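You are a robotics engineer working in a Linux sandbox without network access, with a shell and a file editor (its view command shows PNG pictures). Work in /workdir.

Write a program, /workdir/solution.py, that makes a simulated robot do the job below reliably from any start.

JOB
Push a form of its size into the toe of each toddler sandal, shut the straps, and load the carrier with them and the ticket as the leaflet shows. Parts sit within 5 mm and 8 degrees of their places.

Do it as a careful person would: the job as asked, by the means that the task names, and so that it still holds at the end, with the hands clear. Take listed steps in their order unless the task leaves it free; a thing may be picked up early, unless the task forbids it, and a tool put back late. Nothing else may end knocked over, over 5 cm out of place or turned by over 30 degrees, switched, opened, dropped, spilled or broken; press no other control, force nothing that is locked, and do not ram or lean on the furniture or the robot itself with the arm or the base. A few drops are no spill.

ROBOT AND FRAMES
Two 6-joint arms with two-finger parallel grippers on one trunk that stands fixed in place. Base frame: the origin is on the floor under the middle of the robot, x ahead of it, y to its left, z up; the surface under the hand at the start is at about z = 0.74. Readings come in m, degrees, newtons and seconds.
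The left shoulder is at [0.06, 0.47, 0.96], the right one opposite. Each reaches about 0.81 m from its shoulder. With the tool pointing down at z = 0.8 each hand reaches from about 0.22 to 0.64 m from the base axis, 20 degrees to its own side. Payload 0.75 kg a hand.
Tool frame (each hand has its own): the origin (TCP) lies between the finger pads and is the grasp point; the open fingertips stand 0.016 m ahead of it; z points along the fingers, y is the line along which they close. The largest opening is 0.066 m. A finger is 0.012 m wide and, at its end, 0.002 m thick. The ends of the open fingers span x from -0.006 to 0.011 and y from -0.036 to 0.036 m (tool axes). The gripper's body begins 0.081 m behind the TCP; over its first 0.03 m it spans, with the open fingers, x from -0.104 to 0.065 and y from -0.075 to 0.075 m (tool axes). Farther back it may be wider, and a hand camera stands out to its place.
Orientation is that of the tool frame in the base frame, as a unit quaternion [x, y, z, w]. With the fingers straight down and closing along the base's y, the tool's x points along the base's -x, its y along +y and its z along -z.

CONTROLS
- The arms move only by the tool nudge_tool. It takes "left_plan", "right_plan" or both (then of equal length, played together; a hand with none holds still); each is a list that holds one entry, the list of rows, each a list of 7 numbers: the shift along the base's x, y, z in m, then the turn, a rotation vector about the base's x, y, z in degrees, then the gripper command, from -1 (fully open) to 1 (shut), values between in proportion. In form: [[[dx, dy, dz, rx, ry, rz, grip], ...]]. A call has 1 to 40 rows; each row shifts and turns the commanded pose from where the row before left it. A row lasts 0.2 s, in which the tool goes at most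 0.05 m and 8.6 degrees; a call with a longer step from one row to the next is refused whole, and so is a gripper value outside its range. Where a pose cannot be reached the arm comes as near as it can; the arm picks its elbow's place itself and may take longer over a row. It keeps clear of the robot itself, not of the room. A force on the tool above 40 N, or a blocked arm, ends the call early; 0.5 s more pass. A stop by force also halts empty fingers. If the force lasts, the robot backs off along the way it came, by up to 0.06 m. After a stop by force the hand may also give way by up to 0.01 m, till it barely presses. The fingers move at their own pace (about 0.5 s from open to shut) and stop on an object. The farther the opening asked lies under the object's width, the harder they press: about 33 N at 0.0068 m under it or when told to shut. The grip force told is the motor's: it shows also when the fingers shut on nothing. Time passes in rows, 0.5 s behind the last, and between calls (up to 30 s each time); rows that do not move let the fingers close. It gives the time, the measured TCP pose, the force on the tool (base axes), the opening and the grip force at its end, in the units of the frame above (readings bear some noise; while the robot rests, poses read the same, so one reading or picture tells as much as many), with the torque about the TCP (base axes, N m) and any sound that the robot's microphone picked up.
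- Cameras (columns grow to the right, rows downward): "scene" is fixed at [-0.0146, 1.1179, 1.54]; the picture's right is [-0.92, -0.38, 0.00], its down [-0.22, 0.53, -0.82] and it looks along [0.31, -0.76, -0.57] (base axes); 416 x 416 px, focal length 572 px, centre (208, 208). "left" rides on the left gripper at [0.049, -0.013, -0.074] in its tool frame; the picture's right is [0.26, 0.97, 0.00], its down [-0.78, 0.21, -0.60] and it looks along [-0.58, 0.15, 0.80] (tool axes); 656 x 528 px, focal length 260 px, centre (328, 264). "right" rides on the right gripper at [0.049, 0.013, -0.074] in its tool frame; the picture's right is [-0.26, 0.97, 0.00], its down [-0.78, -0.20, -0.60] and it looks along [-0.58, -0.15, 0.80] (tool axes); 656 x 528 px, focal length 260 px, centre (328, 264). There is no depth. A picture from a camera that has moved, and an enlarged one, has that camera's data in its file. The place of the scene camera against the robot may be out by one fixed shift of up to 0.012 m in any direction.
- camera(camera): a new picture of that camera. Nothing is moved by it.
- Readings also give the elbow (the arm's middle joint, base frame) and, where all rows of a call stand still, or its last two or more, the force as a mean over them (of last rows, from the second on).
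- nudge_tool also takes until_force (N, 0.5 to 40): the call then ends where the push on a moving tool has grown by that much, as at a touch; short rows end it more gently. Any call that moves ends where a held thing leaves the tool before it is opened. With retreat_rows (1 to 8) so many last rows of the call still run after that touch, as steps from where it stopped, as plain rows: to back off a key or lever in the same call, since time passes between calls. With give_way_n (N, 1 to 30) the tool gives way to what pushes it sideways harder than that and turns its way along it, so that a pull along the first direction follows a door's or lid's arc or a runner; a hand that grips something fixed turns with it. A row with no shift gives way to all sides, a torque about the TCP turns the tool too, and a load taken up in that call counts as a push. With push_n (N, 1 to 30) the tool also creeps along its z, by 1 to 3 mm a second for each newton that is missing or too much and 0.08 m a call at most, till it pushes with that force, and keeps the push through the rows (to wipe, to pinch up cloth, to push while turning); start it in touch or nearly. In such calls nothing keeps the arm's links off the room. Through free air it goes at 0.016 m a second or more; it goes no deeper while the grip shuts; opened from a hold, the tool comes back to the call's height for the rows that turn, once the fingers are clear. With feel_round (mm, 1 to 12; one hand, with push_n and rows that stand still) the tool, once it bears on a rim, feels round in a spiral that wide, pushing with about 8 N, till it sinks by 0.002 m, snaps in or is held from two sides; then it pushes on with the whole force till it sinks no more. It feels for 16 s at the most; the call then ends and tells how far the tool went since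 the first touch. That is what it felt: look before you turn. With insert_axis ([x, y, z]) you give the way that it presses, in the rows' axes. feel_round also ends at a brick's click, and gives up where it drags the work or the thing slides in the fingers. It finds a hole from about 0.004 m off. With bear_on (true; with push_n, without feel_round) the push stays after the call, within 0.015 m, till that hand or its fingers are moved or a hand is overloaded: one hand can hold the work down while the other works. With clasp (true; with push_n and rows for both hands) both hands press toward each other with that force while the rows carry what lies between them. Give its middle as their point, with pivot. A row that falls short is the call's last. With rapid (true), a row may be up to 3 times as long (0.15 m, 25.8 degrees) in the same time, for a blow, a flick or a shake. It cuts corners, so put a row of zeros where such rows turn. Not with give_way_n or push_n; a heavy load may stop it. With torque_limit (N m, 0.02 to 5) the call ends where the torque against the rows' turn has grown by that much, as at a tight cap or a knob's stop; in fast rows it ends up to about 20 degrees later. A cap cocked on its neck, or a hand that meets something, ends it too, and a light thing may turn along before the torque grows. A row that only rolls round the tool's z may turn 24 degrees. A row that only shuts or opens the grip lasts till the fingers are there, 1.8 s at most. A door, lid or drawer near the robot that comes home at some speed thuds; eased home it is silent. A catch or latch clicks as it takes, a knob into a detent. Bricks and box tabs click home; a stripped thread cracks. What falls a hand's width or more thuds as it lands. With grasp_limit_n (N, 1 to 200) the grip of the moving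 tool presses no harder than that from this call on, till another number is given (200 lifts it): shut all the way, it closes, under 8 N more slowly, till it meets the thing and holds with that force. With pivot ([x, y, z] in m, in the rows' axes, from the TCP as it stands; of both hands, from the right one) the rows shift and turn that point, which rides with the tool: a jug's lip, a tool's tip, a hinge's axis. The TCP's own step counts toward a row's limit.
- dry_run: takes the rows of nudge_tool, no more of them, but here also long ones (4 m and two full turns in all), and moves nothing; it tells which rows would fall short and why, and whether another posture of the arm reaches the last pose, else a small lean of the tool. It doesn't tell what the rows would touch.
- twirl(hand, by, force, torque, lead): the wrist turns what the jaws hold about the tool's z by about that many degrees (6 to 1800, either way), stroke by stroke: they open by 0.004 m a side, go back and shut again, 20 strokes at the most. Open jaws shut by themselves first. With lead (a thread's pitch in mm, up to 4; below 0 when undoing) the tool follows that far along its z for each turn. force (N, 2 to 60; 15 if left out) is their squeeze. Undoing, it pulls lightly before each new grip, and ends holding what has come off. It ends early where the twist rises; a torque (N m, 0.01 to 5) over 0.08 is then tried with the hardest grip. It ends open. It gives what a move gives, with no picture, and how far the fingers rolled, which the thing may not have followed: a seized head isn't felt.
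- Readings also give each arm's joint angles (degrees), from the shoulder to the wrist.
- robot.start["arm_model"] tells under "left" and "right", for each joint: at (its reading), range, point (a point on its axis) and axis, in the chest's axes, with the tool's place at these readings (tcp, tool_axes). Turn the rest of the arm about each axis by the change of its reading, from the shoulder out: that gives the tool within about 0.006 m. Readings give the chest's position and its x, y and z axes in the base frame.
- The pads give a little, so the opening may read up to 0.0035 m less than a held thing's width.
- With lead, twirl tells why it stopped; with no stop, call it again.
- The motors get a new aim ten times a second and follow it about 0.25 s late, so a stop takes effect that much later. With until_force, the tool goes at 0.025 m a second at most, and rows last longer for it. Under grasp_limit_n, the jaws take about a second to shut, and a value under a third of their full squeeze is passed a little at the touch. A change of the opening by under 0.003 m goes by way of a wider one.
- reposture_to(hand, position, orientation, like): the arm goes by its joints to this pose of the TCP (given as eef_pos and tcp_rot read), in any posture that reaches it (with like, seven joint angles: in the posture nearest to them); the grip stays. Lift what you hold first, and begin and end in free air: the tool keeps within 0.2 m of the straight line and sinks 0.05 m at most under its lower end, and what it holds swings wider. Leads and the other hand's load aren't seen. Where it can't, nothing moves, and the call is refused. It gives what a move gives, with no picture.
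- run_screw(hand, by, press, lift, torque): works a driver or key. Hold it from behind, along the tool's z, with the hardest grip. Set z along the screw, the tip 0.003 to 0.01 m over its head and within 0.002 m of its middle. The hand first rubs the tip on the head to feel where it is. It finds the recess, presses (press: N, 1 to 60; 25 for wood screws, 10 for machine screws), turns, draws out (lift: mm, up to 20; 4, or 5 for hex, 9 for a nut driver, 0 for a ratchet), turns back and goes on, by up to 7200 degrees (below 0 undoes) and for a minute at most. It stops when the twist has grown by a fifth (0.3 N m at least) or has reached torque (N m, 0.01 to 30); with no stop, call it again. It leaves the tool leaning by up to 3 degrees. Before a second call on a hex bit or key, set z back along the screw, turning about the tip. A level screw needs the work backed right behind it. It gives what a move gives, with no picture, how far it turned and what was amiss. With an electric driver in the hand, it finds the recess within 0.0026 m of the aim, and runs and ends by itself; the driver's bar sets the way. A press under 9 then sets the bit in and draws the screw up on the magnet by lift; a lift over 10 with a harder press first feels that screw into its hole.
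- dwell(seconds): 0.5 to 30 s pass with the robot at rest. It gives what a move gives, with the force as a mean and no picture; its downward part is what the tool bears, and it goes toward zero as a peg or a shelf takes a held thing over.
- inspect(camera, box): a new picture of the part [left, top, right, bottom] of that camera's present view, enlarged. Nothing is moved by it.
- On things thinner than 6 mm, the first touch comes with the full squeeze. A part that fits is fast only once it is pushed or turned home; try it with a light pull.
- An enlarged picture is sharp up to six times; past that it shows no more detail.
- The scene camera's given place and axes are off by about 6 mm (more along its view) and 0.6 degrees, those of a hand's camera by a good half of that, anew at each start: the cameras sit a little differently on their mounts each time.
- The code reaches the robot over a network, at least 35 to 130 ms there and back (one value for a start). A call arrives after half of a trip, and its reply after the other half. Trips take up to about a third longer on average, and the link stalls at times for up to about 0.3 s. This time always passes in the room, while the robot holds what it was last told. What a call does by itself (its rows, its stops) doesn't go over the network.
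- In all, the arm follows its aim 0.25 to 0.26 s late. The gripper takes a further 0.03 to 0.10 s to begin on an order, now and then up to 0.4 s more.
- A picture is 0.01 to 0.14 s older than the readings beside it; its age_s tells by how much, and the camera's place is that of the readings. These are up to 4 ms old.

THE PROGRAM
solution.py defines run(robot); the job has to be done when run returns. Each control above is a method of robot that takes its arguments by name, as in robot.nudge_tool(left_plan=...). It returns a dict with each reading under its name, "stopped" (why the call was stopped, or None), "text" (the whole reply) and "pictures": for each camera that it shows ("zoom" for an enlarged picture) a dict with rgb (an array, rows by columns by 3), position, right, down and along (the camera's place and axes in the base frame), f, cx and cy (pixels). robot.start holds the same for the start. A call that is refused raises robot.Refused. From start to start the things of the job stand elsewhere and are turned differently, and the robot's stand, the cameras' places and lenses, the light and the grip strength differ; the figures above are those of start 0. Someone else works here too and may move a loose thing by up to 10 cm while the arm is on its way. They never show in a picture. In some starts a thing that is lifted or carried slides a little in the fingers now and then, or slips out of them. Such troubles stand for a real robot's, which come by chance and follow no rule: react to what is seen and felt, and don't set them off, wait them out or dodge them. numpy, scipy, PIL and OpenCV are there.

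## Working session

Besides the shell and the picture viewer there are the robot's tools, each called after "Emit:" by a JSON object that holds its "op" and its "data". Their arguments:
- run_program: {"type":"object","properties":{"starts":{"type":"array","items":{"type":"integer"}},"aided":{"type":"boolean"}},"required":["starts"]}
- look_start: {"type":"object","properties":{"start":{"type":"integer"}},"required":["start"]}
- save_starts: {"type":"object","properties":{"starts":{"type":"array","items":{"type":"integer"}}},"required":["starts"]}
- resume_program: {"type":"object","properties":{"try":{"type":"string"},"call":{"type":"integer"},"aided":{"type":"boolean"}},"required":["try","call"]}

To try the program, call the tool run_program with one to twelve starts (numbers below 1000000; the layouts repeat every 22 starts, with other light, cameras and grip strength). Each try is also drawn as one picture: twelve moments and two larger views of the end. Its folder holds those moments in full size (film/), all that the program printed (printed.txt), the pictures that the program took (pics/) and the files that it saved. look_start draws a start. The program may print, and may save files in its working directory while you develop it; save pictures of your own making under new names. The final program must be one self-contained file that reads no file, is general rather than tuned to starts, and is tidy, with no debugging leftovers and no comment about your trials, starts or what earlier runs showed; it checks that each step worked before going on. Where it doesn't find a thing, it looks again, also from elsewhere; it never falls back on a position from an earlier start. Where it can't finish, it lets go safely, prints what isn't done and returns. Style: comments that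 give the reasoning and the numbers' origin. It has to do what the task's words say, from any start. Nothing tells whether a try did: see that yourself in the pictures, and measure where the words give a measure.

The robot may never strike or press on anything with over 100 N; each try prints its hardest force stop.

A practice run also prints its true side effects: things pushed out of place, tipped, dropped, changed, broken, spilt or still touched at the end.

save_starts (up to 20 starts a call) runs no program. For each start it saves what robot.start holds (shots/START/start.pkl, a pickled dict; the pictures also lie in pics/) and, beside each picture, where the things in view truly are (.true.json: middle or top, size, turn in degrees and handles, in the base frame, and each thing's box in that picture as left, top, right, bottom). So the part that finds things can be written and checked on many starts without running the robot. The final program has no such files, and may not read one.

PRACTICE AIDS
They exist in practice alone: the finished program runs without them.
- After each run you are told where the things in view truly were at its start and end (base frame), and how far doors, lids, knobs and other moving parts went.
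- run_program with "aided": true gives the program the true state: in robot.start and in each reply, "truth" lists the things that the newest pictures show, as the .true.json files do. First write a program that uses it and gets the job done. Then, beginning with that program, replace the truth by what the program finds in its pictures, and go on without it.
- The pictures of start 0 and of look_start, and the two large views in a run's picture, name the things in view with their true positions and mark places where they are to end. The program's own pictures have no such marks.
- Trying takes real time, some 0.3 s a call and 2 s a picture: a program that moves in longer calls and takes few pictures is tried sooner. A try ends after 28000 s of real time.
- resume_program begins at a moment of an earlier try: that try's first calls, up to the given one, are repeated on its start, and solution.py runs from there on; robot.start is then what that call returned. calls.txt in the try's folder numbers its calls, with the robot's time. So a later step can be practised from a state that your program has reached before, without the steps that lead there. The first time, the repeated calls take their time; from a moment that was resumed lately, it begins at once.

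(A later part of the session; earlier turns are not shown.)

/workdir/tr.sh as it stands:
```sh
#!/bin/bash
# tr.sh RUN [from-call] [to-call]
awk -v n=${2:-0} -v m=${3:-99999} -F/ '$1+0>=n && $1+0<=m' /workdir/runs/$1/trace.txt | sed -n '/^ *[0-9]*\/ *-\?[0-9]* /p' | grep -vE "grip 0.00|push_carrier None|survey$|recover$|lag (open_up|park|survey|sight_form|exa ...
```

Emit:
{"op": "run_program", "data": {"starts": [1,10,12,4,9,11,13,14,16,19,21,3], "aided": true}}

```text
start 1: the program ran to its end; ended at 1761 s after 569 calls; force stops 0; side effects: none; picture: runs/056_start1/film.png
truly, at the start (base frame, m): sandal carrier middle [0.585, 0.023, 0.754], turned -87.0 degrees; pink left toddler sandal middle [0.402, -0.355, 0.77], turned 178.0 degrees; large toe form middle [0.403, 0.188, 0.757], turned -93.0 degrees; pink right toddler sandal middle [0.556, 0.408, 0.77], turned 1.0 degrees; large toe form middle [0.385, -0.057, 0.757], turned 81.0 degrees; yellow left toddler sandal middle [0.63, -0.315, 0.767], turned -8.0 degrees; small toe form middle [0.345, 0.065, 0.756], turned -115.0 degrees; yellow right toddler sandal middle [0.363, 0.376, 0.767], turned -111.0 degrees; small toe form middle [0.4, -0.165, 0.756], turned 86.0 degrees; lot ticket middle [0.737, -0.292, 0.785], turned -85.0 degrees; pink left toddler sandal strap middle [0.338, -0.368, 0.797], turned to 95.1 degrees (shut 0.0, open 125.0); yellow right toddler sandal strap middle [0.396, 0.424, 0.79], turned to 95.1 degrees (shut 0.0, open 125.0); pink right toddler sandal strap middle [0.493, 0.422, 0.796], turned to 95.1 degrees (shut 0.0, open 125.0)
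truly, at the end (base frame, m): sandal carrier middle [0.585, 0.002, 0.754], turned -90.0 degrees; pink left toddler sandal middle [0.569, 0.161, 0.778], turned -91.0 degrees; large toe form middle [0.613, 0.047, 0.779], turned -92.0 degrees; pink right toddler sandal middle [0.568, 0.047, 0.778], turned -91.0 degrees; large toe form middle [0.616, 0.157, 0.779], turned -88.0 degrees; yellow left toddler sandal middle [0.558, -0.055, 0.775], turned -92.0 degrees; small toe form middle [0.6, -0.06, 0.775], turned -90.0 degrees; yellow right toddler sandal middle [0.558, -0.155, 0.775], turned -93.0 degrees; small toe form middle [0.6, -0.155, 0.775], turned -95.0 degrees; lot ticket middle [0.674, -0.107, 0.79], turned -90.0 degrees
truly, parts that move: pink left toddler sandal strap turns from 0 (shut) to 125 (open) degrees: 95.1 at the start, -0 to 99.3 on the way, -0 at the end; yellow right toddler sandal strap turns from 0 (shut) to 125 (open) degrees: 95.1 at the start, -0 to 95.9 on the way, -0 at the end; pink right toddler sandal strap turns from 0 (shut) to 125 (open) degrees: 95.1 at the start, -0 to 96.1 on the way, -0 at the end; yellow left toddler sandal strap turns from 0 (shut) to 125 (open) degrees: 95 at the start, -0 to 95 on the way, -0 at the end
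263 Trying to seat the sandal 21 L: the sandal 21 L is not where it was.
The carrier is loaded.
calls 569 pics 100 cpu 130

start 10: the program ran to its end; ended at 1665 s after 541 calls; force stops 0; side effects: none; picture: runs/056_start10/film.png
truly, at the start (base frame, m): sandal carrier middle [0.511, 0.13, 0.754], turned -90.0 degrees; pink left toddler sandal middle [0.38, -0.233, 0.77], turned -31.0 degrees; large toe form middle [0.345, 0.327, 0.757], turned 169.0 degrees; pink right toddler sandal middle [0.538, 0.462, 0.77], turned 79.0 degrees; large toe form middle [0.308, 0.059, 0.757], turned 0.0 degrees; yellow left toddler sandal middle [0.526, -0.249, 0.767], turned 6.0 degrees; small toe form middle [0.326, 0.166, 0.756], turned -53.0 degrees; yellow right toddler sandal middle [0.324, 0.512, 0.767], turned -121.0 degrees; small toe form middle [0.289, -0.05, 0.756], turned 23.0 degrees; lot ticket middle [0.649, -0.228, 0.785], turned -109.0 degrees; pink right toddler sandal strap middle [0.511, 0.403, 0.796], turned to 95.1 degrees (shut 0.0, open 125.0); yellow right toddler sandal strap middle [0.365, 0.554, 0.79], turned to 95.1 degrees (shut 0.0, open 125.0); pink left toddler sandal strap middle [0.442, -0.252, 0.797], turned to 95.1 degrees (shut 0.0, open 125.0); yellow left toddler sandal strap middle [0.581, -0.229, 0.791], turned to 95.1 degrees (shut 0.0, open 125.0)
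truly, at the end (base frame, m): sandal carrier middle [0.516, 0.126, 0.754], turned -90.0 degrees; pink left toddler sandal middle [0.499, 0.283, 0.778], turned -90.0 degrees; large toe form middle [0.546, 0.173, 0.779], turned -90.0 degrees; pink right toddler sandal middle [0.5, 0.171, 0.778], turned -89.0 degrees; yellow left toddler sandal middle [0.491, 0.068, 0.775], turned -90.0 degrees; small toe form middle [0.533, -0.031, 0.775], turned -92.0 degrees; yellow right toddler sandal middle [0.49, -0.033, 0.775], turned -90.0 degrees; small toe form middle [0.533, 0.064, 0.775], turned -89.0 degrees; lot ticket middle [0.606, 0.018, 0.79], turned -90.0 degrees; pink left toddler sandal strap middle [0.514, 0.285, 0.795], turned to -0.0 degrees (shut 0.0, open 125.0)
truly, parts that move: pink right toddler sandal strap turns from 0 (shut) to 125 (open) degrees: 95.1 at the start, -0 to 98.1 on the way, -0 at the end; yellow right toddler sandal strap turns from 0 (shut) to 125 (open) degrees: 95.1 at the start, -0 to 96 on the way, -0 at the end; pink left toddler sandal strap turns from 0 (shut) to 125 (open) degrees: 95.1 at the start, -0 to 96.8 on the way, -0 at the end; yellow left toddler sandal strap turns from 0 (shut) to 125 (open) degrees: 95.1 at the start, -0 to 106.7 on the way, -0 at the end
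The carrier is loaded.
calls 541 pics 92 cpu 155

start 12: the program ran to its end; ended at 2199 s after 706 calls; force stops 0; side effects: none; picture: runs/056_start12/film.png
truly, at the start (base frame, m): sandal carrier middle [0.564, 0.116, 0.754], turned -83.0 degrees; pink left toddler sandal middle [0.461, -0.386, 0.77], turned -11.0 degrees; large toe form middle [0.361, 0.292, 0.757], turned -51.0 degrees; pink right toddler sandal middle [0.609, 0.451, 0.77], turned 150.0 degrees; large toe form middle [0.563, -0.168, 0.757], turned -103.0 degrees; yellow left toddler sandal middle [0.602, -0.329, 0.767], turned 5.0 degrees; small toe form middle [0.372, 0.031, 0.756], turned -164.0 degrees; yellow right toddler sandal middle [0.387, 0.469, 0.767], turned 2.0 degrees; small toe form middle [0.425, -0.183, 0.756], turned -6.0 degrees; lot ticket middle [0.727, -0.188, 0.785], turned -122.0 degrees; pink left toddler sandal strap middle [0.526, -0.383, 0.797], turned to 95.1 degrees (shut 0.0, open 125.0); yellow right toddler sandal strap middle [0.33, 0.481, 0.79], turned to 95.1 degrees (shut 0.0, open 125.0); yellow left toddler sandal strap middle [0.657, -0.31, 0.791], turned to 95.1 degrees (shut 0.0, open 125.0)
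truly, at the end (base frame, m): sandal carrier middle [0.564, 0.002, 0.754], turned -82.0 degrees; pink left toddler sandal middle [0.524, 0.154, 0.778], turned -81.0 degrees; large toe form middle [0.57, 0.159, 0.779], turned -78.0 degrees; pink right toddler sandal middle [0.54, 0.045, 0.778], turned -82.0 degrees; large toe form middle [0.586, 0.053, 0.779], turned -84.0 degrees; yellow left toddler sandal middle [0.548, -0.059, 0.775], turned -80.0 degrees; small toe form middle [0.59, -0.057, 0.775], turned -77.0 degrees; yellow right toddler sandal middle [0.562, -0.159, 0.775], turned -82.0 degrees; lot ticket middle [0.724, -0.221, 0.785], turned 176.0 degrees
truly, parts that move: pink left toddler sandal strap turns from 0 (shut) to 125 (open) degrees: 95.1 at the start, -0 to 97.5 on the way, -0 at the end; yellow right toddler sandal strap turns from 0 (shut) to 125 (open) degrees: 95.1 at the start, -0 to 96.2 on the way, -0 at the end; yellow left toddler sandal strap turns from 0 (shut) to 125 (open) degrees: 95.1 at the start, -0 to 96.7 on the way, -0 at the end; pink right toddler sandal strap turns from 0 (shut) to 125 (open) degrees: 95.1 at the start, -0 to 96.2 on the way, -0 at the end
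330 Trying to put a form into the sandal 21 L: the form 21 has been moved.
584 Trying to put the ticket into its holder: the ticket is not between the fingers.
610 Trying to put the ticket into its holder: no hand can bring the ticket to its holder.
635 Trying to put the ticket into its holder: no hand can bring the ticket to its holder.
660 Trying to put the ticket into its holder: no hand can bring the ticket to its holder.
685 Trying to put the ticket into its holder: no hand can bring the ticket to its holder.
Not done: put the ticket into its holder; push the carrier back; check the load.
calls 706 pics 140 cpu 131

start 4: the program ran to its end; ended at 2200 s after 724 calls; force stops 0; side effects: none; picture: runs/056_start4/film.png
truly, at the start (base frame, m): sandal carrier middle [0.584, 0.013, 0.754], turned -98.0 degrees; pink left toddler sandal middle [0.424, -0.366, 0.77], turned -9.0 degrees; large toe form middle [0.389, 0.192, 0.757], turned 19.0 degrees; pink right toddler sandal middle [0.668, 0.358, 0.77], turned 152.0 degrees; large toe form middle [0.358, -0.082, 0.757], turned 40.0 degrees; yellow left toddler sandal middle [0.618, -0.413, 0.767], turned -164.0 degrees; small toe form middle [0.352, 0.091, 0.756], turned 176.0 degrees; yellow right toddler sandal middle [0.465, 0.413, 0.767], turned -15.0 degrees; small toe form middle [0.384, -0.194, 0.756], turned -100.0 degrees; lot ticket middle [0.782, -0.31, 0.785], turned -62.0 degrees; pink left toddler sandal strap middle [0.489, -0.36, 0.797], turned to 95.1 degrees (shut 0.0, open 125.0); yellow right toddler sandal strap middle [0.414, 0.441, 0.79], turned to 95.1 degrees (shut 0.0, open 125.0)
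truly, at the end (base frame, m): sandal carrier middle [0.588, -0.036, 0.754], turned -95.0 degrees; pink left toddler sandal middle [0.584, 0.123, 0.778], turned -94.0 degrees; large toe form middle [0.63, 0.117, 0.779], turned -92.0 degrees; pink right toddler sandal middle [0.574, 0.012, 0.778], turned -96.0 degrees; large toe form middle [0.619, 0.009, 0.779], turned -98.0 degrees; yellow left toddler sandal middle [0.559, -0.089, 0.775], turned -96.0 degrees; small toe form middle [0.599, -0.092, 0.775], turned -90.0 degrees; yellow right toddler sandal middle [0.551, -0.191, 0.775], turned -94.0 degrees; lot ticket middle [0.782, -0.31, 0.785], turned -62.0 degrees
truly, parts that move: pink left toddler sandal strap turns from 0 (shut) to 125 (open) degrees: 95.1 at the start, -0 to 99.5 on the way, -0 at the end; yellow right toddler sandal strap turns from 0 (shut) to 125 (open) degrees: 95.1 at the start, -0 to 96.1 on the way, -0 at the end; yellow left toddler sandal strap turns from 0 (shut) to 125 (open) degrees: 95.1 at the start, -0 to 96.9 on the way, -0 at the end; pink right toddler sandal strap turns from 0 (shut) to 125 (open) degrees: 95.1 at the start, -0 to 96.1 on the way, -0 at the end
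389 Trying to push the form home in the sandal 21 L: something is in the way of the left hand.
602 Trying to put the ticket into its holder: no hand can bring the ticket to its holder.
624 Trying to put the ticket into its holder: no hand can bring the ticket to its holder.
649 Trying to put the ticket into its holder: no hand can bring the ticket to its holder.
674 Trying to put the ticket into its holder: no hand can bring the ticket to its holder.
703 Trying to put the ticket into its holder: no hand can bring the ticket to its holder.
Not done: put the ticket into its holder; push the carrier back; check the load.
calls 724 pics 146 cpu 129

start 9: the program ran to its end; ended at 1713 s after 573 calls; force stops 0; side effects: none; picture: runs/056_start9/film.png
truly, at the start (base frame, m): sandal carrier middle [0.556, -0.055, 0.754], turned -87.0 degrees; pink left toddler sandal middle [0.373, -0.481, 0.77], turned -42.0 degrees; large toe form middle [0.374, 0.09, 0.757], turned -148.0 degrees; pink right toddler sandal middle [0.626, 0.308, 0.77], turned -84.0 degrees; large toe form middle [0.337, -0.127, 0.757], turned -91.0 degrees; yellow left toddler sandal middle [0.571, -0.416, 0.767], turned 128.0 degrees; small toe form middle [0.315, -0.011, 0.756], turned 9.0 degrees; yellow right toddler sandal middle [0.407, 0.248, 0.767], turned -118.0 degrees; small toe form middle [0.333, -0.215, 0.756], turned -10.0 degrees; lot ticket middle [0.744, -0.322, 0.785], turned -123.0 degrees; yellow left toddler sandal strap middle [0.525, -0.38, 0.791], turned to 95.1 degrees (shut 0.0, open 125.0); pink left toddler sandal strap middle [0.43, -0.513, 0.797], turned to 95.1 degrees (shut 0.0, open 125.0); yellow right toddler sandal strap middle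 [0.445, 0.292, 0.79], turned to 95.1 degrees (shut 0.0, open 125.0); ticket stand middle [0.744, -0.322, 0.752], turned -123.0 degrees
truly, at the end (base frame, m): sandal carrier middle [0.56, -0.057, 0.754], turned -88.0 degrees; pink left toddler sandal middle [0.536, 0.101, 0.778], turned -87.0 degrees; large toe form middle [0.583, 0.1, 0.779], turned -84.0 degrees; pink right toddler sandal middle [0.542, -0.011, 0.778], turned -88.0 degrees; large toe form middle [0.589, -0.005, 0.779], turned -82.0 degrees; yellow left toddler sandal middle [0.538, -0.115, 0.775], turned -87.0 degrees; small toe form middle [0.584, -0.211, 0.775], turned -91.0 degrees; yellow right toddler sandal middle [0.542, -0.217, 0.775], turned -87.0 degrees; small toe form middle [0.577, -0.117, 0.775], turned -87.0 degrees; lot ticket middle [0.654, -0.162, 0.79], turned -87.0 degrees
truly, parts that move: yellow left toddler sandal strap turns from 0 (shut) to 125 (open) degrees: 95.1 at the start, -0 to 110.5 on the way, -0 at the end; pink left toddler sandal strap turns from 0 (shut) to 125 (open) degrees: 95.1 at the start, -0 to 99.8 on the way, -0 at the end; yellow right toddler sandal strap turns from 0 (shut) to 125 (open) degrees: 95.1 at the start, -0 to 96.2 on the way, -0 at the end; pink right toddler sandal strap turns from 0 (shut) to 125 (open) degrees: 95.1 at the start, -0 to 96.7 on the way, -0 at the end
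The carrier is loaded.
calls 573 pics 101 cpu 143

start 11: the program ran to its end; ended at 1820 s after 605 calls; force stops 0; side effects: none; picture: runs/056_start11/film.png
truly, at the start (base frame, m): sandal carrier middle [0.555, -0.009, 0.754], turned -95.0 degrees; pink left toddler sandal middle [0.464, -0.516, 0.77], turned 2.0 degrees; large toe form middle [0.33, 0.113, 0.757], turned -161.0 degrees; pink right toddler sandal middle [0.555, 0.345, 0.77], turned -69.0 degrees; large toe form middle [0.358, -0.172, 0.757], turned -137.0 degrees; yellow left toddler sandal middle [0.557, -0.32, 0.767], turned -61.0 degrees; small toe form middle [0.314, -0.028, 0.756], turned -16.0 degrees; yellow right toddler sandal middle [0.328, 0.304, 0.767], turned 136.0 degrees; small toe form middle [0.326, -0.328, 0.756], turned 130.0 degrees; lot ticket middle [0.697, -0.396, 0.785], turned -65.0 degrees; yellow left toddler sandal strap middle [0.596, -0.363, 0.791], turned to 95.1 degrees (shut 0.0, open 125.0); pink left toddler sandal strap middle [0.527, -0.499, 0.797], turned to 95.1 degrees (shut 0.0, open 125.0); yellow right toddler sandal strap middle [0.359, 0.254, 0.79], turned to 95.1 degrees (shut 0.0, open 125.0); ticket stand middle [0.697, -0.396, 0.752], turned -65.0 degrees; roll of size stickers middle [0.845, -0.36, 0.753], turned -90.0 degrees; roll of size stickers middle [0.83, -0.455, 0.753], turned -90.0 degrees
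truly, at the end (base frame, m): sandal carrier middle [0.553, -0.001, 0.754], turned -95.0 degrees; pink left toddler sandal middle [0.548, 0.157, 0.778], turned -93.0 degrees; large toe form middle [0.586, 0.044, 0.779], turned -93.0 degrees; pink right toddler sandal middle [0.54, 0.046, 0.778], turned -93.0 degrees; large toe form middle [0.594, 0.155, 0.779], turned -92.0 degrees; yellow left toddler sandal middle [0.522, -0.055, 0.775], turned -94.0 degrees; small toe form middle [0.562, -0.059, 0.775], turned -90.0 degrees; yellow right toddler sandal middle [0.516, -0.157, 0.775], turned -95.0 degrees; small toe form middle [0.558, -0.158, 0.775], turned -94.0 degrees; lot ticket middle [0.637, -0.115, 0.79], turned -95.0 degrees
truly, parts that move: yellow left toddler sandal strap turns from 0 (shut) to 125 (open) degrees: 95.1 at the start, -0 to 125 on the way, -0 at the end; pink left toddler sandal strap turns from 0 (shut) to 125 (open) degrees: 95.1 at the start, -0 to 104.1 on the way, -0 at the end; yellow right toddler sandal strap turns from 0 (shut) to 125 (open) degrees: 95.1 at the start, -0 to 96.3 on the way, -0 at the end; pink right toddler sandal strap turns from 0 (shut) to 125 (open) degrees: 95.1 at the start, -0 to 95.5 on the way, -0 at the end
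368 Trying to push the form home in the sandal 21 L: something is in the way of the left hand.
The carrier is loaded.
calls 605 pics 100 cpu 174

start 13: the program ran to its end; ended at 1949 s after 610 calls; force stops 0; side effects: none; picture: runs/056_start13/film.png
truly, at the start (base frame, m): sandal carrier middle [0.52, 0.017, 0.754], turned -88.0 degrees; pink left toddler sandal middle [0.369, -0.416, 0.77], turned -124.0 degrees; large toe form middle [0.321, 0.242, 0.757], turned -51.0 degrees; pink right toddler sandal middle [0.548, 0.344, 0.77], turned 140.0 degrees; large toe form middle [0.315, 0.006, 0.757], turned -35.0 degrees; yellow left toddler sandal middle [0.554, -0.373, 0.767], turned -173.0 degrees; small toe form middle [0.326, 0.124, 0.756], turned -54.0 degrees; yellow right toddler sandal middle [0.368, 0.413, 0.767], turned -31.0 degrees; small toe form middle [0.353, -0.142, 0.756], turned -83.0 degrees; lot ticket middle [0.731, -0.297, 0.785], turned -53.0 degrees; pink right toddler sandal strap middle [0.587, 0.291, 0.796], turned to 95.1 degrees (shut 0.0, open 125.0); yellow right toddler sandal strap middle [0.327, 0.454, 0.79], turned to 95.1 degrees (shut 0.0, open 125.0); yellow left toddler sandal strap middle [0.499, -0.393, 0.791], turned to 95.1 degrees (shut 0.0, open 125.0); pink left toddler sandal strap middle [0.345, -0.477, 0.797], turned to 95.1 degrees (shut 0.0, open 125.0)
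truly, at the end (base frame, m): sandal carrier middle [0.543, 0.013, 0.754], turned -88.0 degrees; pink left toddler sandal middle [0.522, 0.171, 0.778], turned -89.0 degrees; large toe form middle [0.572, 0.061, 0.779], turned -90.0 degrees; pink right toddler sandal middle [0.525, 0.06, 0.778], turned -90.0 degrees; large toe form middle [0.567, 0.173, 0.779], turned -87.0 degrees; yellow left toddler sandal middle [0.52, -0.046, 0.775], turned -87.0 degrees; small toe form middle [0.564, -0.145, 0.775], turned -88.0 degrees; yellow right toddler sandal middle [0.522, -0.146, 0.775], turned -90.0 degrees; small toe form middle [0.562, -0.047, 0.775], turned -87.0 degrees; lot ticket middle [0.636, -0.092, 0.79], turned -89.0 degrees
truly, parts that move: pink right toddler sandal strap turns from 0 (shut) to 125 (open) degrees: 95.1 at the start, -0 to 96.9 on the way, -0 at the end; yellow right toddler sandal strap turns from 0 (shut) to 125 (open) degrees: 95.1 at the start, -0 to 96.7 on the way, -0 at the end; yellow left toddler sandal strap turns from 0 (shut) to 125 (open) degrees: 95.1 at the start, -0 to 95.8 on the way, -0 at the end; pink left toddler sandal strap turns from 0 (shut) to 125 (open) degrees: 95.1 at the start, -0 to 97.4 on the way, -0 at the end
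110 Trying to put a form into the sandal 24 L: the left arm was stopped: stopped in row 17 (left hand): the held thing left the tool; the commanded pose is now the measured one.
414 Trying to seat the sandal 21 R: the sandal 21 R is not where it was.
The carrier is loaded.
calls 610 pics 109 cpu 224

start 14: the program ran to its end; ended at 1780 s after 574 calls; force stops 0; side effects: none; picture: runs/056_start14/film.png
truly, at the start (base frame, m): sandal carrier middle [0.548, -0.05, 0.754], turned -86.0 degrees; pink left toddler sandal middle [0.351, -0.372, 0.77], turned -75.0 degrees; large toe form middle [0.319, 0.124, 0.757], turned -60.0 degrees; pink right toddler sandal middle [0.647, 0.292, 0.77], turned 24.0 degrees; large toe form middle [0.308, -0.122, 0.757], turned -91.0 degrees; yellow left toddler sandal middle [0.548, -0.391, 0.767], turned -24.0 degrees; small toe form middle [0.361, 0.024, 0.756], turned 91.0 degrees; yellow right toddler sandal middle [0.375, 0.304, 0.767], turned 94.0 degrees; small toe form middle [0.356, -0.251, 0.756], turned 34.0 degrees; lot ticket middle [0.74, -0.372, 0.785], turned -77.0 degrees; pink left toddler sandal strap middle [0.382, -0.43, 0.797], turned to 95.1 degrees (shut 0.0, open 125.0); yellow left toddler sandal strap middle [0.605, -0.402, 0.791], turned to 95.0 degrees (shut 0.0, open 125.0); yellow right toddler sandal strap middle [0.365, 0.247, 0.79], turned to 95.1 degrees (shut 0.0, open 125.0); ticket stand middle [0.74, -0.372, 0.752], turned -77.0 degrees
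truly, at the end (base frame, m): sandal carrier middle [0.552, -0.049, 0.754], turned -85.0 degrees; pink left toddler sandal middle [0.521, 0.106, 0.778], turned -86.0 degrees; large toe form middle [0.576, -0.001, 0.779], turned -85.0 degrees; pink right toddler sandal middle [0.53, -0.006, 0.778], turned -87.0 degrees; yellow left toddler sandal middle [0.531, -0.108, 0.775], turned -84.0 degrees; small toe form middle [0.582, -0.203, 0.775], turned -89.0 degrees; yellow right toddler sandal middle [0.54, -0.208, 0.775], turned -86.0 degrees; small toe form middle [0.571, -0.104, 0.775], turned -85.0 degrees; lot ticket middle [0.65, -0.15, 0.79], turned -85.0 degrees
truly, parts that move: pink left toddler sandal strap turns from 0 (shut) to 125 (open) degrees: 95.1 at the start, -0 to 113.4 on the way, -0 at the end; yellow left toddler sandal strap turns from 0 (shut) to 125 (open) degrees: 95 at the start, -0 to 112.2 on the way, -0 at the end; yellow right toddler sandal strap turns from 0 (shut) to 125 (open) degrees: 95.1 at the start, -0 to 95.9 on the way, -0 at the end; pink right toddler sandal strap turns from 0 (shut) to 125 (open) degrees: 95.1 at the start, -0 to 95.7 on the way, -0 at the end
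114 Trying to put a form into the sandal 24 L: the right arm was stopped: stopped in row 4 (right hand): the held thing left the tool; the commanded pose is now the measured one.
The carrier is loaded.
calls 574 pics 97 cpu 195

start 16: the program ran to its end; ended at 1978 s after 615 calls; force stops 0; side effects: none; picture: runs/056_start16/film.png
truly, at the start (base frame, m): sandal carrier middle [0.55, 0.006, 0.754], turned -93.0 degrees; pink left toddler sandal middle [0.361, -0.325, 0.77], turned -72.0 degrees; large toe form middle [0.367, 0.199, 0.757], turned 179.0 degrees; pink right toddler sandal middle [0.577, 0.38, 0.77], turned -167.0 degrees; large toe form middle [0.353, -0.07, 0.757], turned -27.0 degrees; yellow left toddler sandal middle [0.54, -0.345, 0.767], turned -19.0 degrees; small toe form middle [0.37, 0.032, 0.756], turned 117.0 degrees; yellow right toddler sandal middle [0.348, 0.372, 0.767], turned 137.0 degrees; small toe form middle [0.304, -0.175, 0.756], turned -55.0 degrees; lot ticket middle [0.731, -0.313, 0.785], turned -86.0 degrees; pink left toddler sandal strap middle [0.395, -0.38, 0.797], turned to 95.1 degrees (shut 0.0, open 125.0); yellow right toddler sandal strap middle [0.38, 0.323, 0.79], turned to 95.1 degrees (shut 0.0, open 125.0); yellow left toddler sandal strap middle [0.598, -0.35, 0.791], turned to 95.0 degrees (shut 0.0, open 125.0)
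truly, at the end (base frame, m): sandal carrier middle [0.547, 0.054, 0.754], turned -94.0 degrees; pink left toddler sandal middle [0.543, 0.212, 0.778], turned -94.0 degrees; large toe form middle [0.58, 0.099, 0.779], turned -97.0 degrees; pink right toddler sandal middle [0.533, 0.101, 0.778], turned -95.0 degrees; yellow left toddler sandal middle [0.518, 0.0, 0.775], turned -95.0 degrees; small toe form middle [0.559, -0.009, 0.775], turned -95.0 degrees; yellow right toddler sandal middle [0.51, -0.101, 0.775], turned -95.0 degrees; small toe form middle [0.551, -0.105, 0.775], turned -95.0 degrees; lot ticket middle [0.626, -0.06, 0.79], turned -94.0 degrees
truly, parts that move: pink left toddler sandal strap turns from 0 (shut) to 125 (open) degrees: 95.1 at the start, -0 to 98.3 on the way, -0 at the end; yellow right toddler sandal strap turns from 0 (shut) to 125 (open) degrees: 95.1 at the start, -0 to 96 on the way, -0 at the end; yellow left toddler sandal strap turns from 0 (shut) to 125 (open) degrees: 95 at the start, -0 to 121.8 on the way, -0 at the end; pink right toddler sandal strap turns from 0 (shut) to 125 (open) degrees: 95.1 at the start, -0 to 96.6 on the way, -0 at the end
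109 Trying to put a form into the sandal 24 L: the right arm was stopped: stopped in row 10 (right hand): the held thing left the tool; the commanded pose is now the measured one.
241 Trying to put a form into the sandal 24 R: the left arm was stopped: stopped in row 17 (left hand): the held thing left the tool; the commanded pose is now the measured one.
The carrier is loaded.
calls 615 pics 107 cpu 221

start 19: the program ran to its end; ended at 2230 s after 697 calls; force stops 0; side effects: none; picture: runs/056_start19/film.png
truly, at the start (base frame, m): sandal carrier middle [0.5, 0.031, 0.754], turned -90.0 degrees; pink left toddler sandal middle [0.356, -0.306, 0.77], turned -5.0 degrees; large toe form middle [0.279, 0.219, 0.757], turned -160.0 degrees; pink right toddler sandal middle [0.555, 0.353, 0.77], turned -117.0 degrees; large toe form middle [0.308, -0.065, 0.757], turned 73.0 degrees; yellow left toddler sandal middle [0.497, -0.379, 0.767], turned 15.0 degrees; small toe form middle [0.337, 0.029, 0.756], turned 154.0 degrees; yellow right toddler sandal middle [0.373, 0.396, 0.767], turned 159.0 degrees; small toe form middle [0.483, -0.236, 0.756], turned -81.0 degrees; lot ticket middle [0.738, -0.294, 0.785], turned -70.0 degrees; pink left toddler sandal strap middle [0.42, -0.296, 0.797], turned to 95.0 degrees (shut 0.0, open 125.0); yellow left toddler sandal strap middle [0.549, -0.351, 0.791], turned to 95.1 degrees (shut 0.0, open 125.0); yellow right toddler sandal strap middle [0.421, 0.363, 0.79], turned to 95.1 degrees (shut 0.0, open 125.0)
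truly, at the end (base frame, m): sandal carrier middle [0.5, 0.075, 0.754], turned -89.0 degrees; pink left toddler sandal middle [0.481, 0.233, 0.778], turned -90.0 degrees; large toe form middle [0.528, 0.122, 0.779], turned -92.0 degrees; pink right toddler sandal middle [0.482, 0.122, 0.778], turned -89.0 degrees; large toe form middle [0.528, 0.23, 0.779], turned -85.0 degrees; yellow left toddler sandal middle [0.474, 0.017, 0.775], turned -89.0 degrees; small toe form middle [0.516, 0.017, 0.775], turned -85.0 degrees; yellow right toddler sandal middle [0.477, -0.084, 0.775], turned -90.0 degrees; small toe form middle [0.52, -0.08, 0.775], turned -94.0 degrees; lot ticket middle [0.738, -0.294, 0.785], turned -70.0 degrees; pink left toddler sandal strap middle [0.496, 0.235, 0.795], turned to -0.0 degrees (shut 0.0, open 125.0)
truly, parts that move: pink left toddler sandal strap turns from 0 (shut) to 125 (open) degrees: 95 at the start, -0 to 97 on the way, -0 at the end; yellow left toddler sandal strap turns from 0 (shut) to 125 (open) degrees: 95.1 at the start, -0 to 96.2 on the way, -0 at the end; yellow right toddler sandal strap turns from 0 (shut) to 125 (open) degrees: 95.1 at the start, -0 to 96.5 on the way, -0 at the end; pink right toddler sandal strap turns from 0 (shut) to 125 (open) degrees: 95.1 at the start, -0 to 95.5 on the way, -0 at the end
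528 Trying to put the ticket into its holder: the ticket is not to be seen.
562 Trying to put the ticket into its holder: the ticket is not to be seen.
595 Trying to put the ticket into its holder: the ticket is not to be seen.
628 Trying to put the ticket into its holder: the ticket is not to be seen.
661 Trying to put the ticket into its holder: the ticket is not to be seen.
Not done: put the ticket into its holder; push the carrier back; check the load.
calls 697 pics 149 cpu 148

start 21: the program ran to its end; ended at 1798 s after 572 calls; force stops 0; side effects: none; picture: runs/056_start21/film.png
truly, at the start (base frame, m): sandal carrier middle [0.523, 0.042, 0.754], turned -92.0 degrees; pink left toddler sandal middle [0.387, -0.305, 0.77], turned 122.0 degrees; large toe form middle [0.328, 0.212, 0.757], turned -21.0 degrees; pink right toddler sandal middle [0.522, 0.375, 0.77], turned 72.0 degrees; large toe form middle [0.339, -0.045, 0.757], turned -153.0 degrees; yellow left toddler sandal middle [0.605, -0.405, 0.767], turned -141.0 degrees; small toe form middle [0.308, 0.099, 0.756], turned 122.0 degrees; yellow right toddler sandal middle [0.32, 0.411, 0.767], turned -126.0 degrees; small toe form middle [0.316, -0.164, 0.756], turned 163.0 degrees; lot ticket middle [0.736, -0.228, 0.785], turned -85.0 degrees; pink left toddler sandal strap middle [0.34, -0.259, 0.797], turned to 95.1 degrees (shut 0.0, open 125.0); pink right toddler sandal strap middle [0.488, 0.319, 0.796], turned to 95.1 degrees (shut 0.0, open 125.0); yellow right toddler sandal strap middle [0.365, 0.449, 0.79], turned to 95.1 degrees (shut 0.0, open 125.0); leaflet middle [0.803, 0.106, 0.873], turned -91.0 degrees; yellow left toddler sandal strap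 middle [0.57, -0.451, 0.791], turned to 95.1 degrees (shut 0.0, open 125.0)
truly, at the end (base frame, m): sandal carrier middle [0.518, 0.043, 0.754], turned -91.0 degrees; pink left toddler sandal middle [0.504, 0.201, 0.778], turned -91.0 degrees; large toe form middle [0.549, 0.091, 0.779], turned -91.0 degrees; pink right toddler sandal middle [0.502, 0.088, 0.778], turned -91.0 degrees; large toe form middle [0.551, 0.196, 0.779], turned -87.0 degrees; yellow left toddler sandal middle [0.492, -0.013, 0.775], turned -91.0 degrees; small toe form middle [0.531, -0.114, 0.775], turned -86.0 degrees; yellow right toddler sandal middle [0.49, -0.114, 0.775], turned -90.0 degrees; small toe form middle [0.534, -0.02, 0.775], turned -86.0 degrees; lot ticket middle [0.606, -0.065, 0.79], turned -91.0 degrees
truly, parts that move: pink left toddler sandal strap turns from 0 (shut) to 125 (open) degrees: 95.1 at the start, -0 to 96.6 on the way, -0 at the end; pink right toddler sandal strap turns from 0 (shut) to 125 (open) degrees: 95.1 at the start, -0 to 95.6 on the way, -0 at the end; yellow right toddler sandal strap turns from 0 (shut) to 125 (open) degrees: 95.1 at the start, -0 to 95.5 on the way, -0 at the end; yellow left toddler sandal strap turns from 0 (shut) to 125 (open) degrees: 95.1 at the start, -0 to 95.6 on the way, -0 at the end
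The carrier is loaded.
calls 572 pics 97 cpu 213

start 3: the program ran to its end; ended at 1998 s after 609 calls; force stops 0; side effects: none; picture: runs/056_start3/film.png
truly, at the start (base frame, m): sandal carrier middle [0.525, 0.01, 0.754], turned 93.0 degrees; pink left toddler sandal middle [0.432, -0.472, 0.77], turned -176.0 degrees; large toe form middle [0.308, 0.138, 0.757], turned -2.0 degrees; pink right toddler sandal middle [0.573, 0.38, 0.77], turned 162.0 degrees; large toe form middle [0.338, -0.156, 0.757], turned 137.0 degrees; yellow left toddler sandal middle [0.579, -0.378, 0.767], turned 0.0 degrees; small toe form middle [0.346, 0.009, 0.756], turned -51.0 degrees; yellow right toddler sandal middle [0.352, 0.333, 0.767], turned -102.0 degrees; small toe form middle [0.42, -0.294, 0.756], turned 173.0 degrees; lot ticket middle [0.667, -0.333, 0.785], turned -85.0 degrees; yellow right toddler sandal strap middle [0.377, 0.385, 0.79], turned to 95.1 degrees (shut 0.0, open 125.0); pink left toddler sandal strap middle [0.37, -0.491, 0.797], turned to 95.1 degrees (shut 0.0, open 125.0); yellow left toddler sandal strap middle [0.636, -0.364, 0.791], turned to 95.0 degrees (shut 0.0, open 125.0); pink right toddler sandal strap middle [0.629, 0.345, 0.796], turned to 95.1 degrees (shut 0.0, open 125.0)
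truly, at the end (base frame, m): sandal carrier middle [0.485, 0.074, 0.754], turned 91.0 degrees; pink left toddler sandal middle [0.505, -0.084, 0.778], turned 91.0 degrees; large toe form middle [0.459, 0.032, 0.779], turned 90.0 degrees; pink right toddler sandal middle [0.502, 0.03, 0.778], turned 92.0 degrees; yellow left toddler sandal middle [0.579, -0.378, 0.767], turned 0.0 degrees; small toe form middle [0.346, 0.009, 0.756], turned -51.0 degrees; yellow right toddler sandal middle [0.352, 0.333, 0.767], turned -102.0 degrees; small toe form middle [0.42, -0.294, 0.756], turned 173.0 degrees; lot ticket middle [0.667, -0.333, 0.785], turned -85.0 degrees; yellow left toddler sandal strap middle [0.636, -0.364, 0.791], turned to 95.0 degrees (shut 0.0, open 125.0); ticket stand middle [0.667, -0.333, 0.752], turned -85.0 degrees; roll of size stickers middle [0.83, -0.405, 0.753], turned -90.0 degrees; roll of size stickers middle [0.845, -0.31, 0.753], turned -90.0 degrees; yellow right toddler sandal strap middle [0.377, 0.385, 0.79], turned to 95.1 degrees (shut 0.0, open 125.0); pack of hang tags middle [0.845, -0.59, 0.775], turned -95.0 degrees; pink left toddler sandal strap middle [0.49, -0.086, 0.795], turned to -0.0 degrees (shut 0.0, open 125.0)
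truly, parts that move: yellow right toddler sandal strap turns from 0 (shut) to 125 (open) degrees: 95.1 at the start, 95.1 to 95.1 on the way, 95.1 at the end; pink left toddler sandal strap turns from 0 (shut) to 125 (open) degrees: 95.1 at the start, -0 to 97.5 on the way, -0 at the end; yellow left toddler sandal strap turns from 0 (shut) to 125 (open) degrees: 95 at the start, 95 to 95 on the way, 95 at the end; pink right toddler sandal strap turns from 0 (shut) to 125 (open) degrees: 95.1 at the start, -0 to 97.9 on the way, -0 at the end
274 Trying to put a form into the sandal 24 R: the form 24 lies badly in the fingers.
340 Trying to push the form home in the sandal 24 R: no hand can push the form 24.
370 Trying to push the form home in the sandal 24 R: no hand can push the form 24.
396 Trying to push the form home in the sandal 24 R: no hand can push the form 24.
435 Trying to push the form home in the sandal 24 R: the left arm cannot reach along its way.
546 Trying to seat the sandal 21 L: no hand can bring the sandal 21 L to its place.
570 Trying to seat the sandal 21 L: no hand can bring the sandal 21 L to its place.
587 Trying to seat the sandal 21 L: no hand can bring the sandal 21 L to its place.
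FAILED RuntimeError('too many failures')
calls 609 pics 144 cpu 225
```

```bash
cd /workdir; ./tr.sh 056_start12 545 612 | grep -v "track_carrier"| cut -c1-130; echo ---; ./tr.sh 056_start4 585 604| grep -v "track_carrier"; grep -h "push_carrier \[" runs/056_start4/trace.txt; echo ---; grep -E "find|ticket" runs/056_start19/trace.txt | head -8 | cut -c1-150; grep -h "   load" runs/056_*/trace.txt | cut -c10-80 | awk '{print}' | sort | uniq | head -50 | tr '\n' ';' | sed 's/  */ /g; s/load //g'
```

```text
 547/ 90 lag push_carrier<make_easy [ 2.2 6.5 -2.3] [0.6 0.2 0.2] op 0.0659
 548/ 90 lag push_carrier<make_easy [ 0.7 6. -1.9] [0.4 0.2 0.1] op 0.0659
 552/ 91 move_stand right (0 19.1 74.4 y90.0 p50.0 r-180.0) (721.3 -219.1 740.0 y147.9.0)
 552/ 91 pick right ticket stand (0 19.1 74.4 y90.0 p50.0 r-180.0)
 557/ 92 sight pick ticket stand d (-2.4 4.0 0 y2.4.0) score 0.86 0.85
 559/ 93 sight pick ticket stand d (-0.3 -0.2 0 y-0.1.0) score 0.82 0.82
 562/ 93 lag pick<move_stand [1.2 1. 4.7] [ 0.3 -0.7 0.1] op 0.02
 567/ 93 lag move_stand<load_ticket [0.1 0.7 2. ] [ 0.1 -0.1 0.2] op 0.0014
 573/ 93 lag sight_ticket<sight_stand [-0.3 -1. -4.4] [-0.3 0.1 0.1] op 0.0658
 576/ 95 sight sight_stand ticket stand d (-0.1 -6.1 0 y0.4) score 1.16 1.16
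 576/ 95 sight sight_stand ticket d (-0.2 0.3 -1.8 y0.0 p-0.5 r-0.2) score 1.56 1.52
 576/ 95 pick right ticket (-5.8 -2.7 63.6 y25.0 p50.0 r180.0)
 578/ 96 sight pick ticket d (-0.1 1.2 0 y-0.3 p0.0 r0) score 1.39 1.39
 584/ 96 FAIL Trying to put the ticket into its holder: the ticket is not between the fingers.
 602/102 lag check_carrier<survey [-0.6 1.5 -5.8] [ 0.6 0.5 -0.2] op 0.0659
 603/103 load [] 1.47 1.50 1.30 1.25 of 4
 603/103 ## put the ticket into its holder
 603/103 load_ticket
 610/105 sight sight_stand ticket stand d (-2.0 -0.9 0 y-0.3) score 0.91 0.91
 610/105 sight sight_stand ticket d (0 -0.4 -1.5 y0.4 p-0.3 r0.3) score 1.53 1.53
 610/105 FAIL Trying to put the ticket into its holder: no hand can bring the ticket to its holder.
---
 585/ 97 sight examine sandal 21 R d (-0.3 0.4 2.1 y-0.4 p-0.2 r0.2) score 1.10 1.10
 585/ 97 strap 0 [0]
 585/ 97 off (1.5 0.2 2.1 y1.1 p-0.2 r0.2)
 585/ 97 fit is_seated<is_seated carrier d (0 0 0 y0 p0.1 r-0.1) share 0.85 len 1.46
 585/ 97 ## put the ticket into its holder
 585/ 97 load_ticket
 589/ 99 sight sight_stand ticket stand d (1.2 -1.1 0 y-0.5) score 1.20 1.20
 589/ 99 sight sight_stand ticket d (-0.3 -0.1 0.3 y-0.1 p-0.2 r-0.2) score 1.55 1.55
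 589/ 99 push_carrier [ 0. -75. 0.]
 594/ 99 lag reach_down<push_carrier [-2.2 0.2 -2.7] [0.2 0.8 0.1] op 0.066
 595/ 99 lag move<reach_down [-1.3 -0.2 -3.4] [0.2 0.3 0.2] op 0.066
 597/ 99 lag push_carrier<make_easy [3.1 6.5 1.3] [ 0.5 -0.5 0.2] op 0.066
 598/ 99 lag push_carrier<make_easy [3.2 6.3 1.4] [ 0.5 -0.4 0.4] op 0.066
 601/ 99 lag check_carrier<push_carrier [ 0.8 -2. -16.3] [ 1. 0.7 -0.2] op 0.0663
 602/100 FAIL Trying to put the ticket into its holder: no hand can bring the ticket to its holder.
 203/ 41 push_carrier [-19.  75.   0.]
 327/ 57 push_carrier [ 0. 25.  0.]
 508/ 86 push_carrier [  0. -75.   0.]
 519/ 86    lag check_carrier<push_carrier [ 0.3  0.2 -5.7] [ 0.2  0.3 -0.1] op 0.066
 589/ 99 push_carrier [  0. -75.   0.]
 594/ 99    lag reach_down<push_carrier [-2.2  0.2 -2.7] [0.2 0.8 0.1] op 0.066
 601/ 99    lag check_carrier<push_carrier [  0.8  -2.  -16.3] [ 1.   0.7 -0.2] op 0.0663
---
  54/ 18    find [('ticket', False)] doubt []
  70/ 24    find [('ticket', False)] doubt []
 528/ 83 CHECKPOINT 528 put the ticket into its holder
 528/ 83 load_ticket
 528/ 83 FAIL Trying to put the ticket into its holder: the ticket is not to be seen.
 546/ 90    find [('ticket', False)] doubt []
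 562/ 96    find [('ticket', False)] doubt []
 562/ 96 CHECKPOINT 562 put the ticket into its holder
 [] 1.23 1.43 of 2; [] 1.24 1.41 of 2; [] 1.30 1.39 1.31 1.27 1.09 of 5; [] 1.31 1.47 1.20 of 3; [] 1.33 1.48 1.17 1.18 of 4; [] 1.34 1.51 1.23 1.23 of 4; [] 1.36 1.51 1.29 1.22 of 4; [] 1.37 1.42 of 2; [] 1.37 1.49 1.34 0.77 1.35 of 5; [] 1.37 of 1; [] 1.38 1.46 1.17 1.23 of 4; [] 1.38 1.47 1.07 0.55 1.10 of 5; [] 1.38 1.47 of 2; [] 1.39 1.48 1.25 1.23 of 4; [] 1.39 1.52 1.21 1.13 1.29 of 5; [] 1.40 1.47 of 2; [] 1.40 1.52 1.25 1.21 of 4; [] 1.41 1.48 of 2; [] 1.42 1.43 of 2; [] 1.42 1.46 1.30 1.26 of 4; [] 1.42 of 1; [] 1.43 1.35 1.10 1.20 of 4; [] 1.43 1.47 1.28 1.39 of 5; [] 1.43 1.52 1.19 1.21 of 4; [] 1.43 1.52 1.31 1.25 of 4; [] 1.44 1.40 1.20 1.16 of 4; [] 1.44 1.47 1.35 1.30 of 4; [] 1.45 1.43 of 2; [] 1.46 1.44 of 2; [] 1.47 1.25 1.22 of 5; [] 1.47 1.39 of 2; [] 1.47 1.50 1.30 1.25 of 4; [] 1.47 1.52 1.30 1.15 1.23 of 5; [] 1.47 1.52 1.31 1.24 of 4; [] 1.47 1.53 1.27 1.23 of 4; [] 1.49 1.22 1.37 of 5; [] 1.49 1.45 1.33 of 3; [] 1.49 1.48 1.20 of 3; [] 1.52 of 1; [] 1.54 1.51 1.38 of 3;
```

```bash
cd /workdir && ls -ld --time-style=full-iso runs/056_* runs/055_* | head -30 && wc src/*.py && cat mk.sh tr.sh
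```

```text
drwxr-xr-x 4 agent agent 4096 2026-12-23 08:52:50.132170110 +0000 runs/055_start1
drwxr-xr-x 4 agent agent 4096 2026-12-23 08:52:24.396169169 +0000 runs/055_start10
drwxr-xr-x 4 agent agent 4096 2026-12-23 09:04:48.504196366 +0000 runs/055_start20
drwxr-xr-x 4 agent agent 4096 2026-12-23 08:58:03.248181554 +0000 runs/055_start3
drwxr-xr-x 4 agent agent 4096 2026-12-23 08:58:09.948181799 +0000 runs/055_start45
drwxr-xr-x 4 agent agent 4096 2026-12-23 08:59:04.244183783 +0000 runs/055_start7
drwxr-xr-x 4 agent agent 4096 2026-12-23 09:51:06.192297888 +0000 runs/056_start1
drwxr-xr-x 4 agent agent 4096 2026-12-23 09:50:57.984297588 +0000 runs/056_start10
drwxr-xr-x 4 agent agent 4096 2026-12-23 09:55:41.055009221 +0000 runs/056_start11
drwxr-xr-x 4 agent agent 4096 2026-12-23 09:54:38.006352197 +0000 runs/056_start12
drwxr-xr-x 4 agent agent 4096 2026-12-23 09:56:11.527198399 +0000 runs/056_start13
drwxr-xr-x 4 agent agent 4096 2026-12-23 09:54:37.994352197 +0000 runs/056_start14
drwxr-xr-x 4 agent agent 4096 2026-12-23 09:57:11.492181822 +0000 runs/056_start16
drwxr-xr-x 4 agent agent 4096 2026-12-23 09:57:11.242410772 +0000 runs/056_start19
drwxr-xr-x 4 agent agent 4096 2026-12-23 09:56:28.468052907 +0000 runs/056_start21
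drwxr-xr-x 4 agent agent 4096 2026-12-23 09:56:17.363931492 +0000 runs/056_start3
drwxr-xr-x 4 agent agent 4096 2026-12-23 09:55:43.900869275 +0000 runs/056_start4
drwxr-xr-x 4 agent agent 4096 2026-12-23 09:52:03.240299973 +0000 runs/056_start9
   145    480   3595 src/p1_geometry.py
   260   1876  13891 src/p2_arm.py
   188   1080   8979 src/p3_view.py
    97    793   4939 src/p4_shapes.py
   157    816   6643 src/p5_fit.py
   425   2864  21753 src/p6_things.py
   472   3782  29683 src/p7_plan.py
   244   1577  13889 src/p8_cell.py
   508   2629  24573 src/p9_job.py
  2496  15897 127945 total
#!/bin/bash
cd /workdir; cat src/p*.py dev/devlib.py dev/$1.py > solution.py; cat src/p*.py dev/devlib.py > dev/lib.py; python3 -m py_compile solution.py
#!/bin/bash
# tr.sh RUN [from-call] [to-call]
awk -v n=${2:-0} -v m=${3:-99999} -F/ '$1+0>=n && $1+0<=m' /workdir/runs/$1/trace.txt | sed -n '/^ *[0-9]*\/ *-\?[0-9]* /p' | grep -vE "grip 0.00|push_carrier None|survey$|recover$|lag (open_up|park|survey|sight_form|examine|pick<fetch|let_go|move<pick|calibrate|first)|track_carrier<(examine|survey) carrier d .-?0\.. -?0|is_seated.*True" | cut -c1-150 | sed -e 's/ | / /g; s/-0\.0\b/0/g; s/\b0\.0\b/0/g; s/ p0 r0//; s/ p-\?0\.0 r-\?0\.0//; s/  */ /g; s/CHECKPOINT [0-9]*/##/' | uniq
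```

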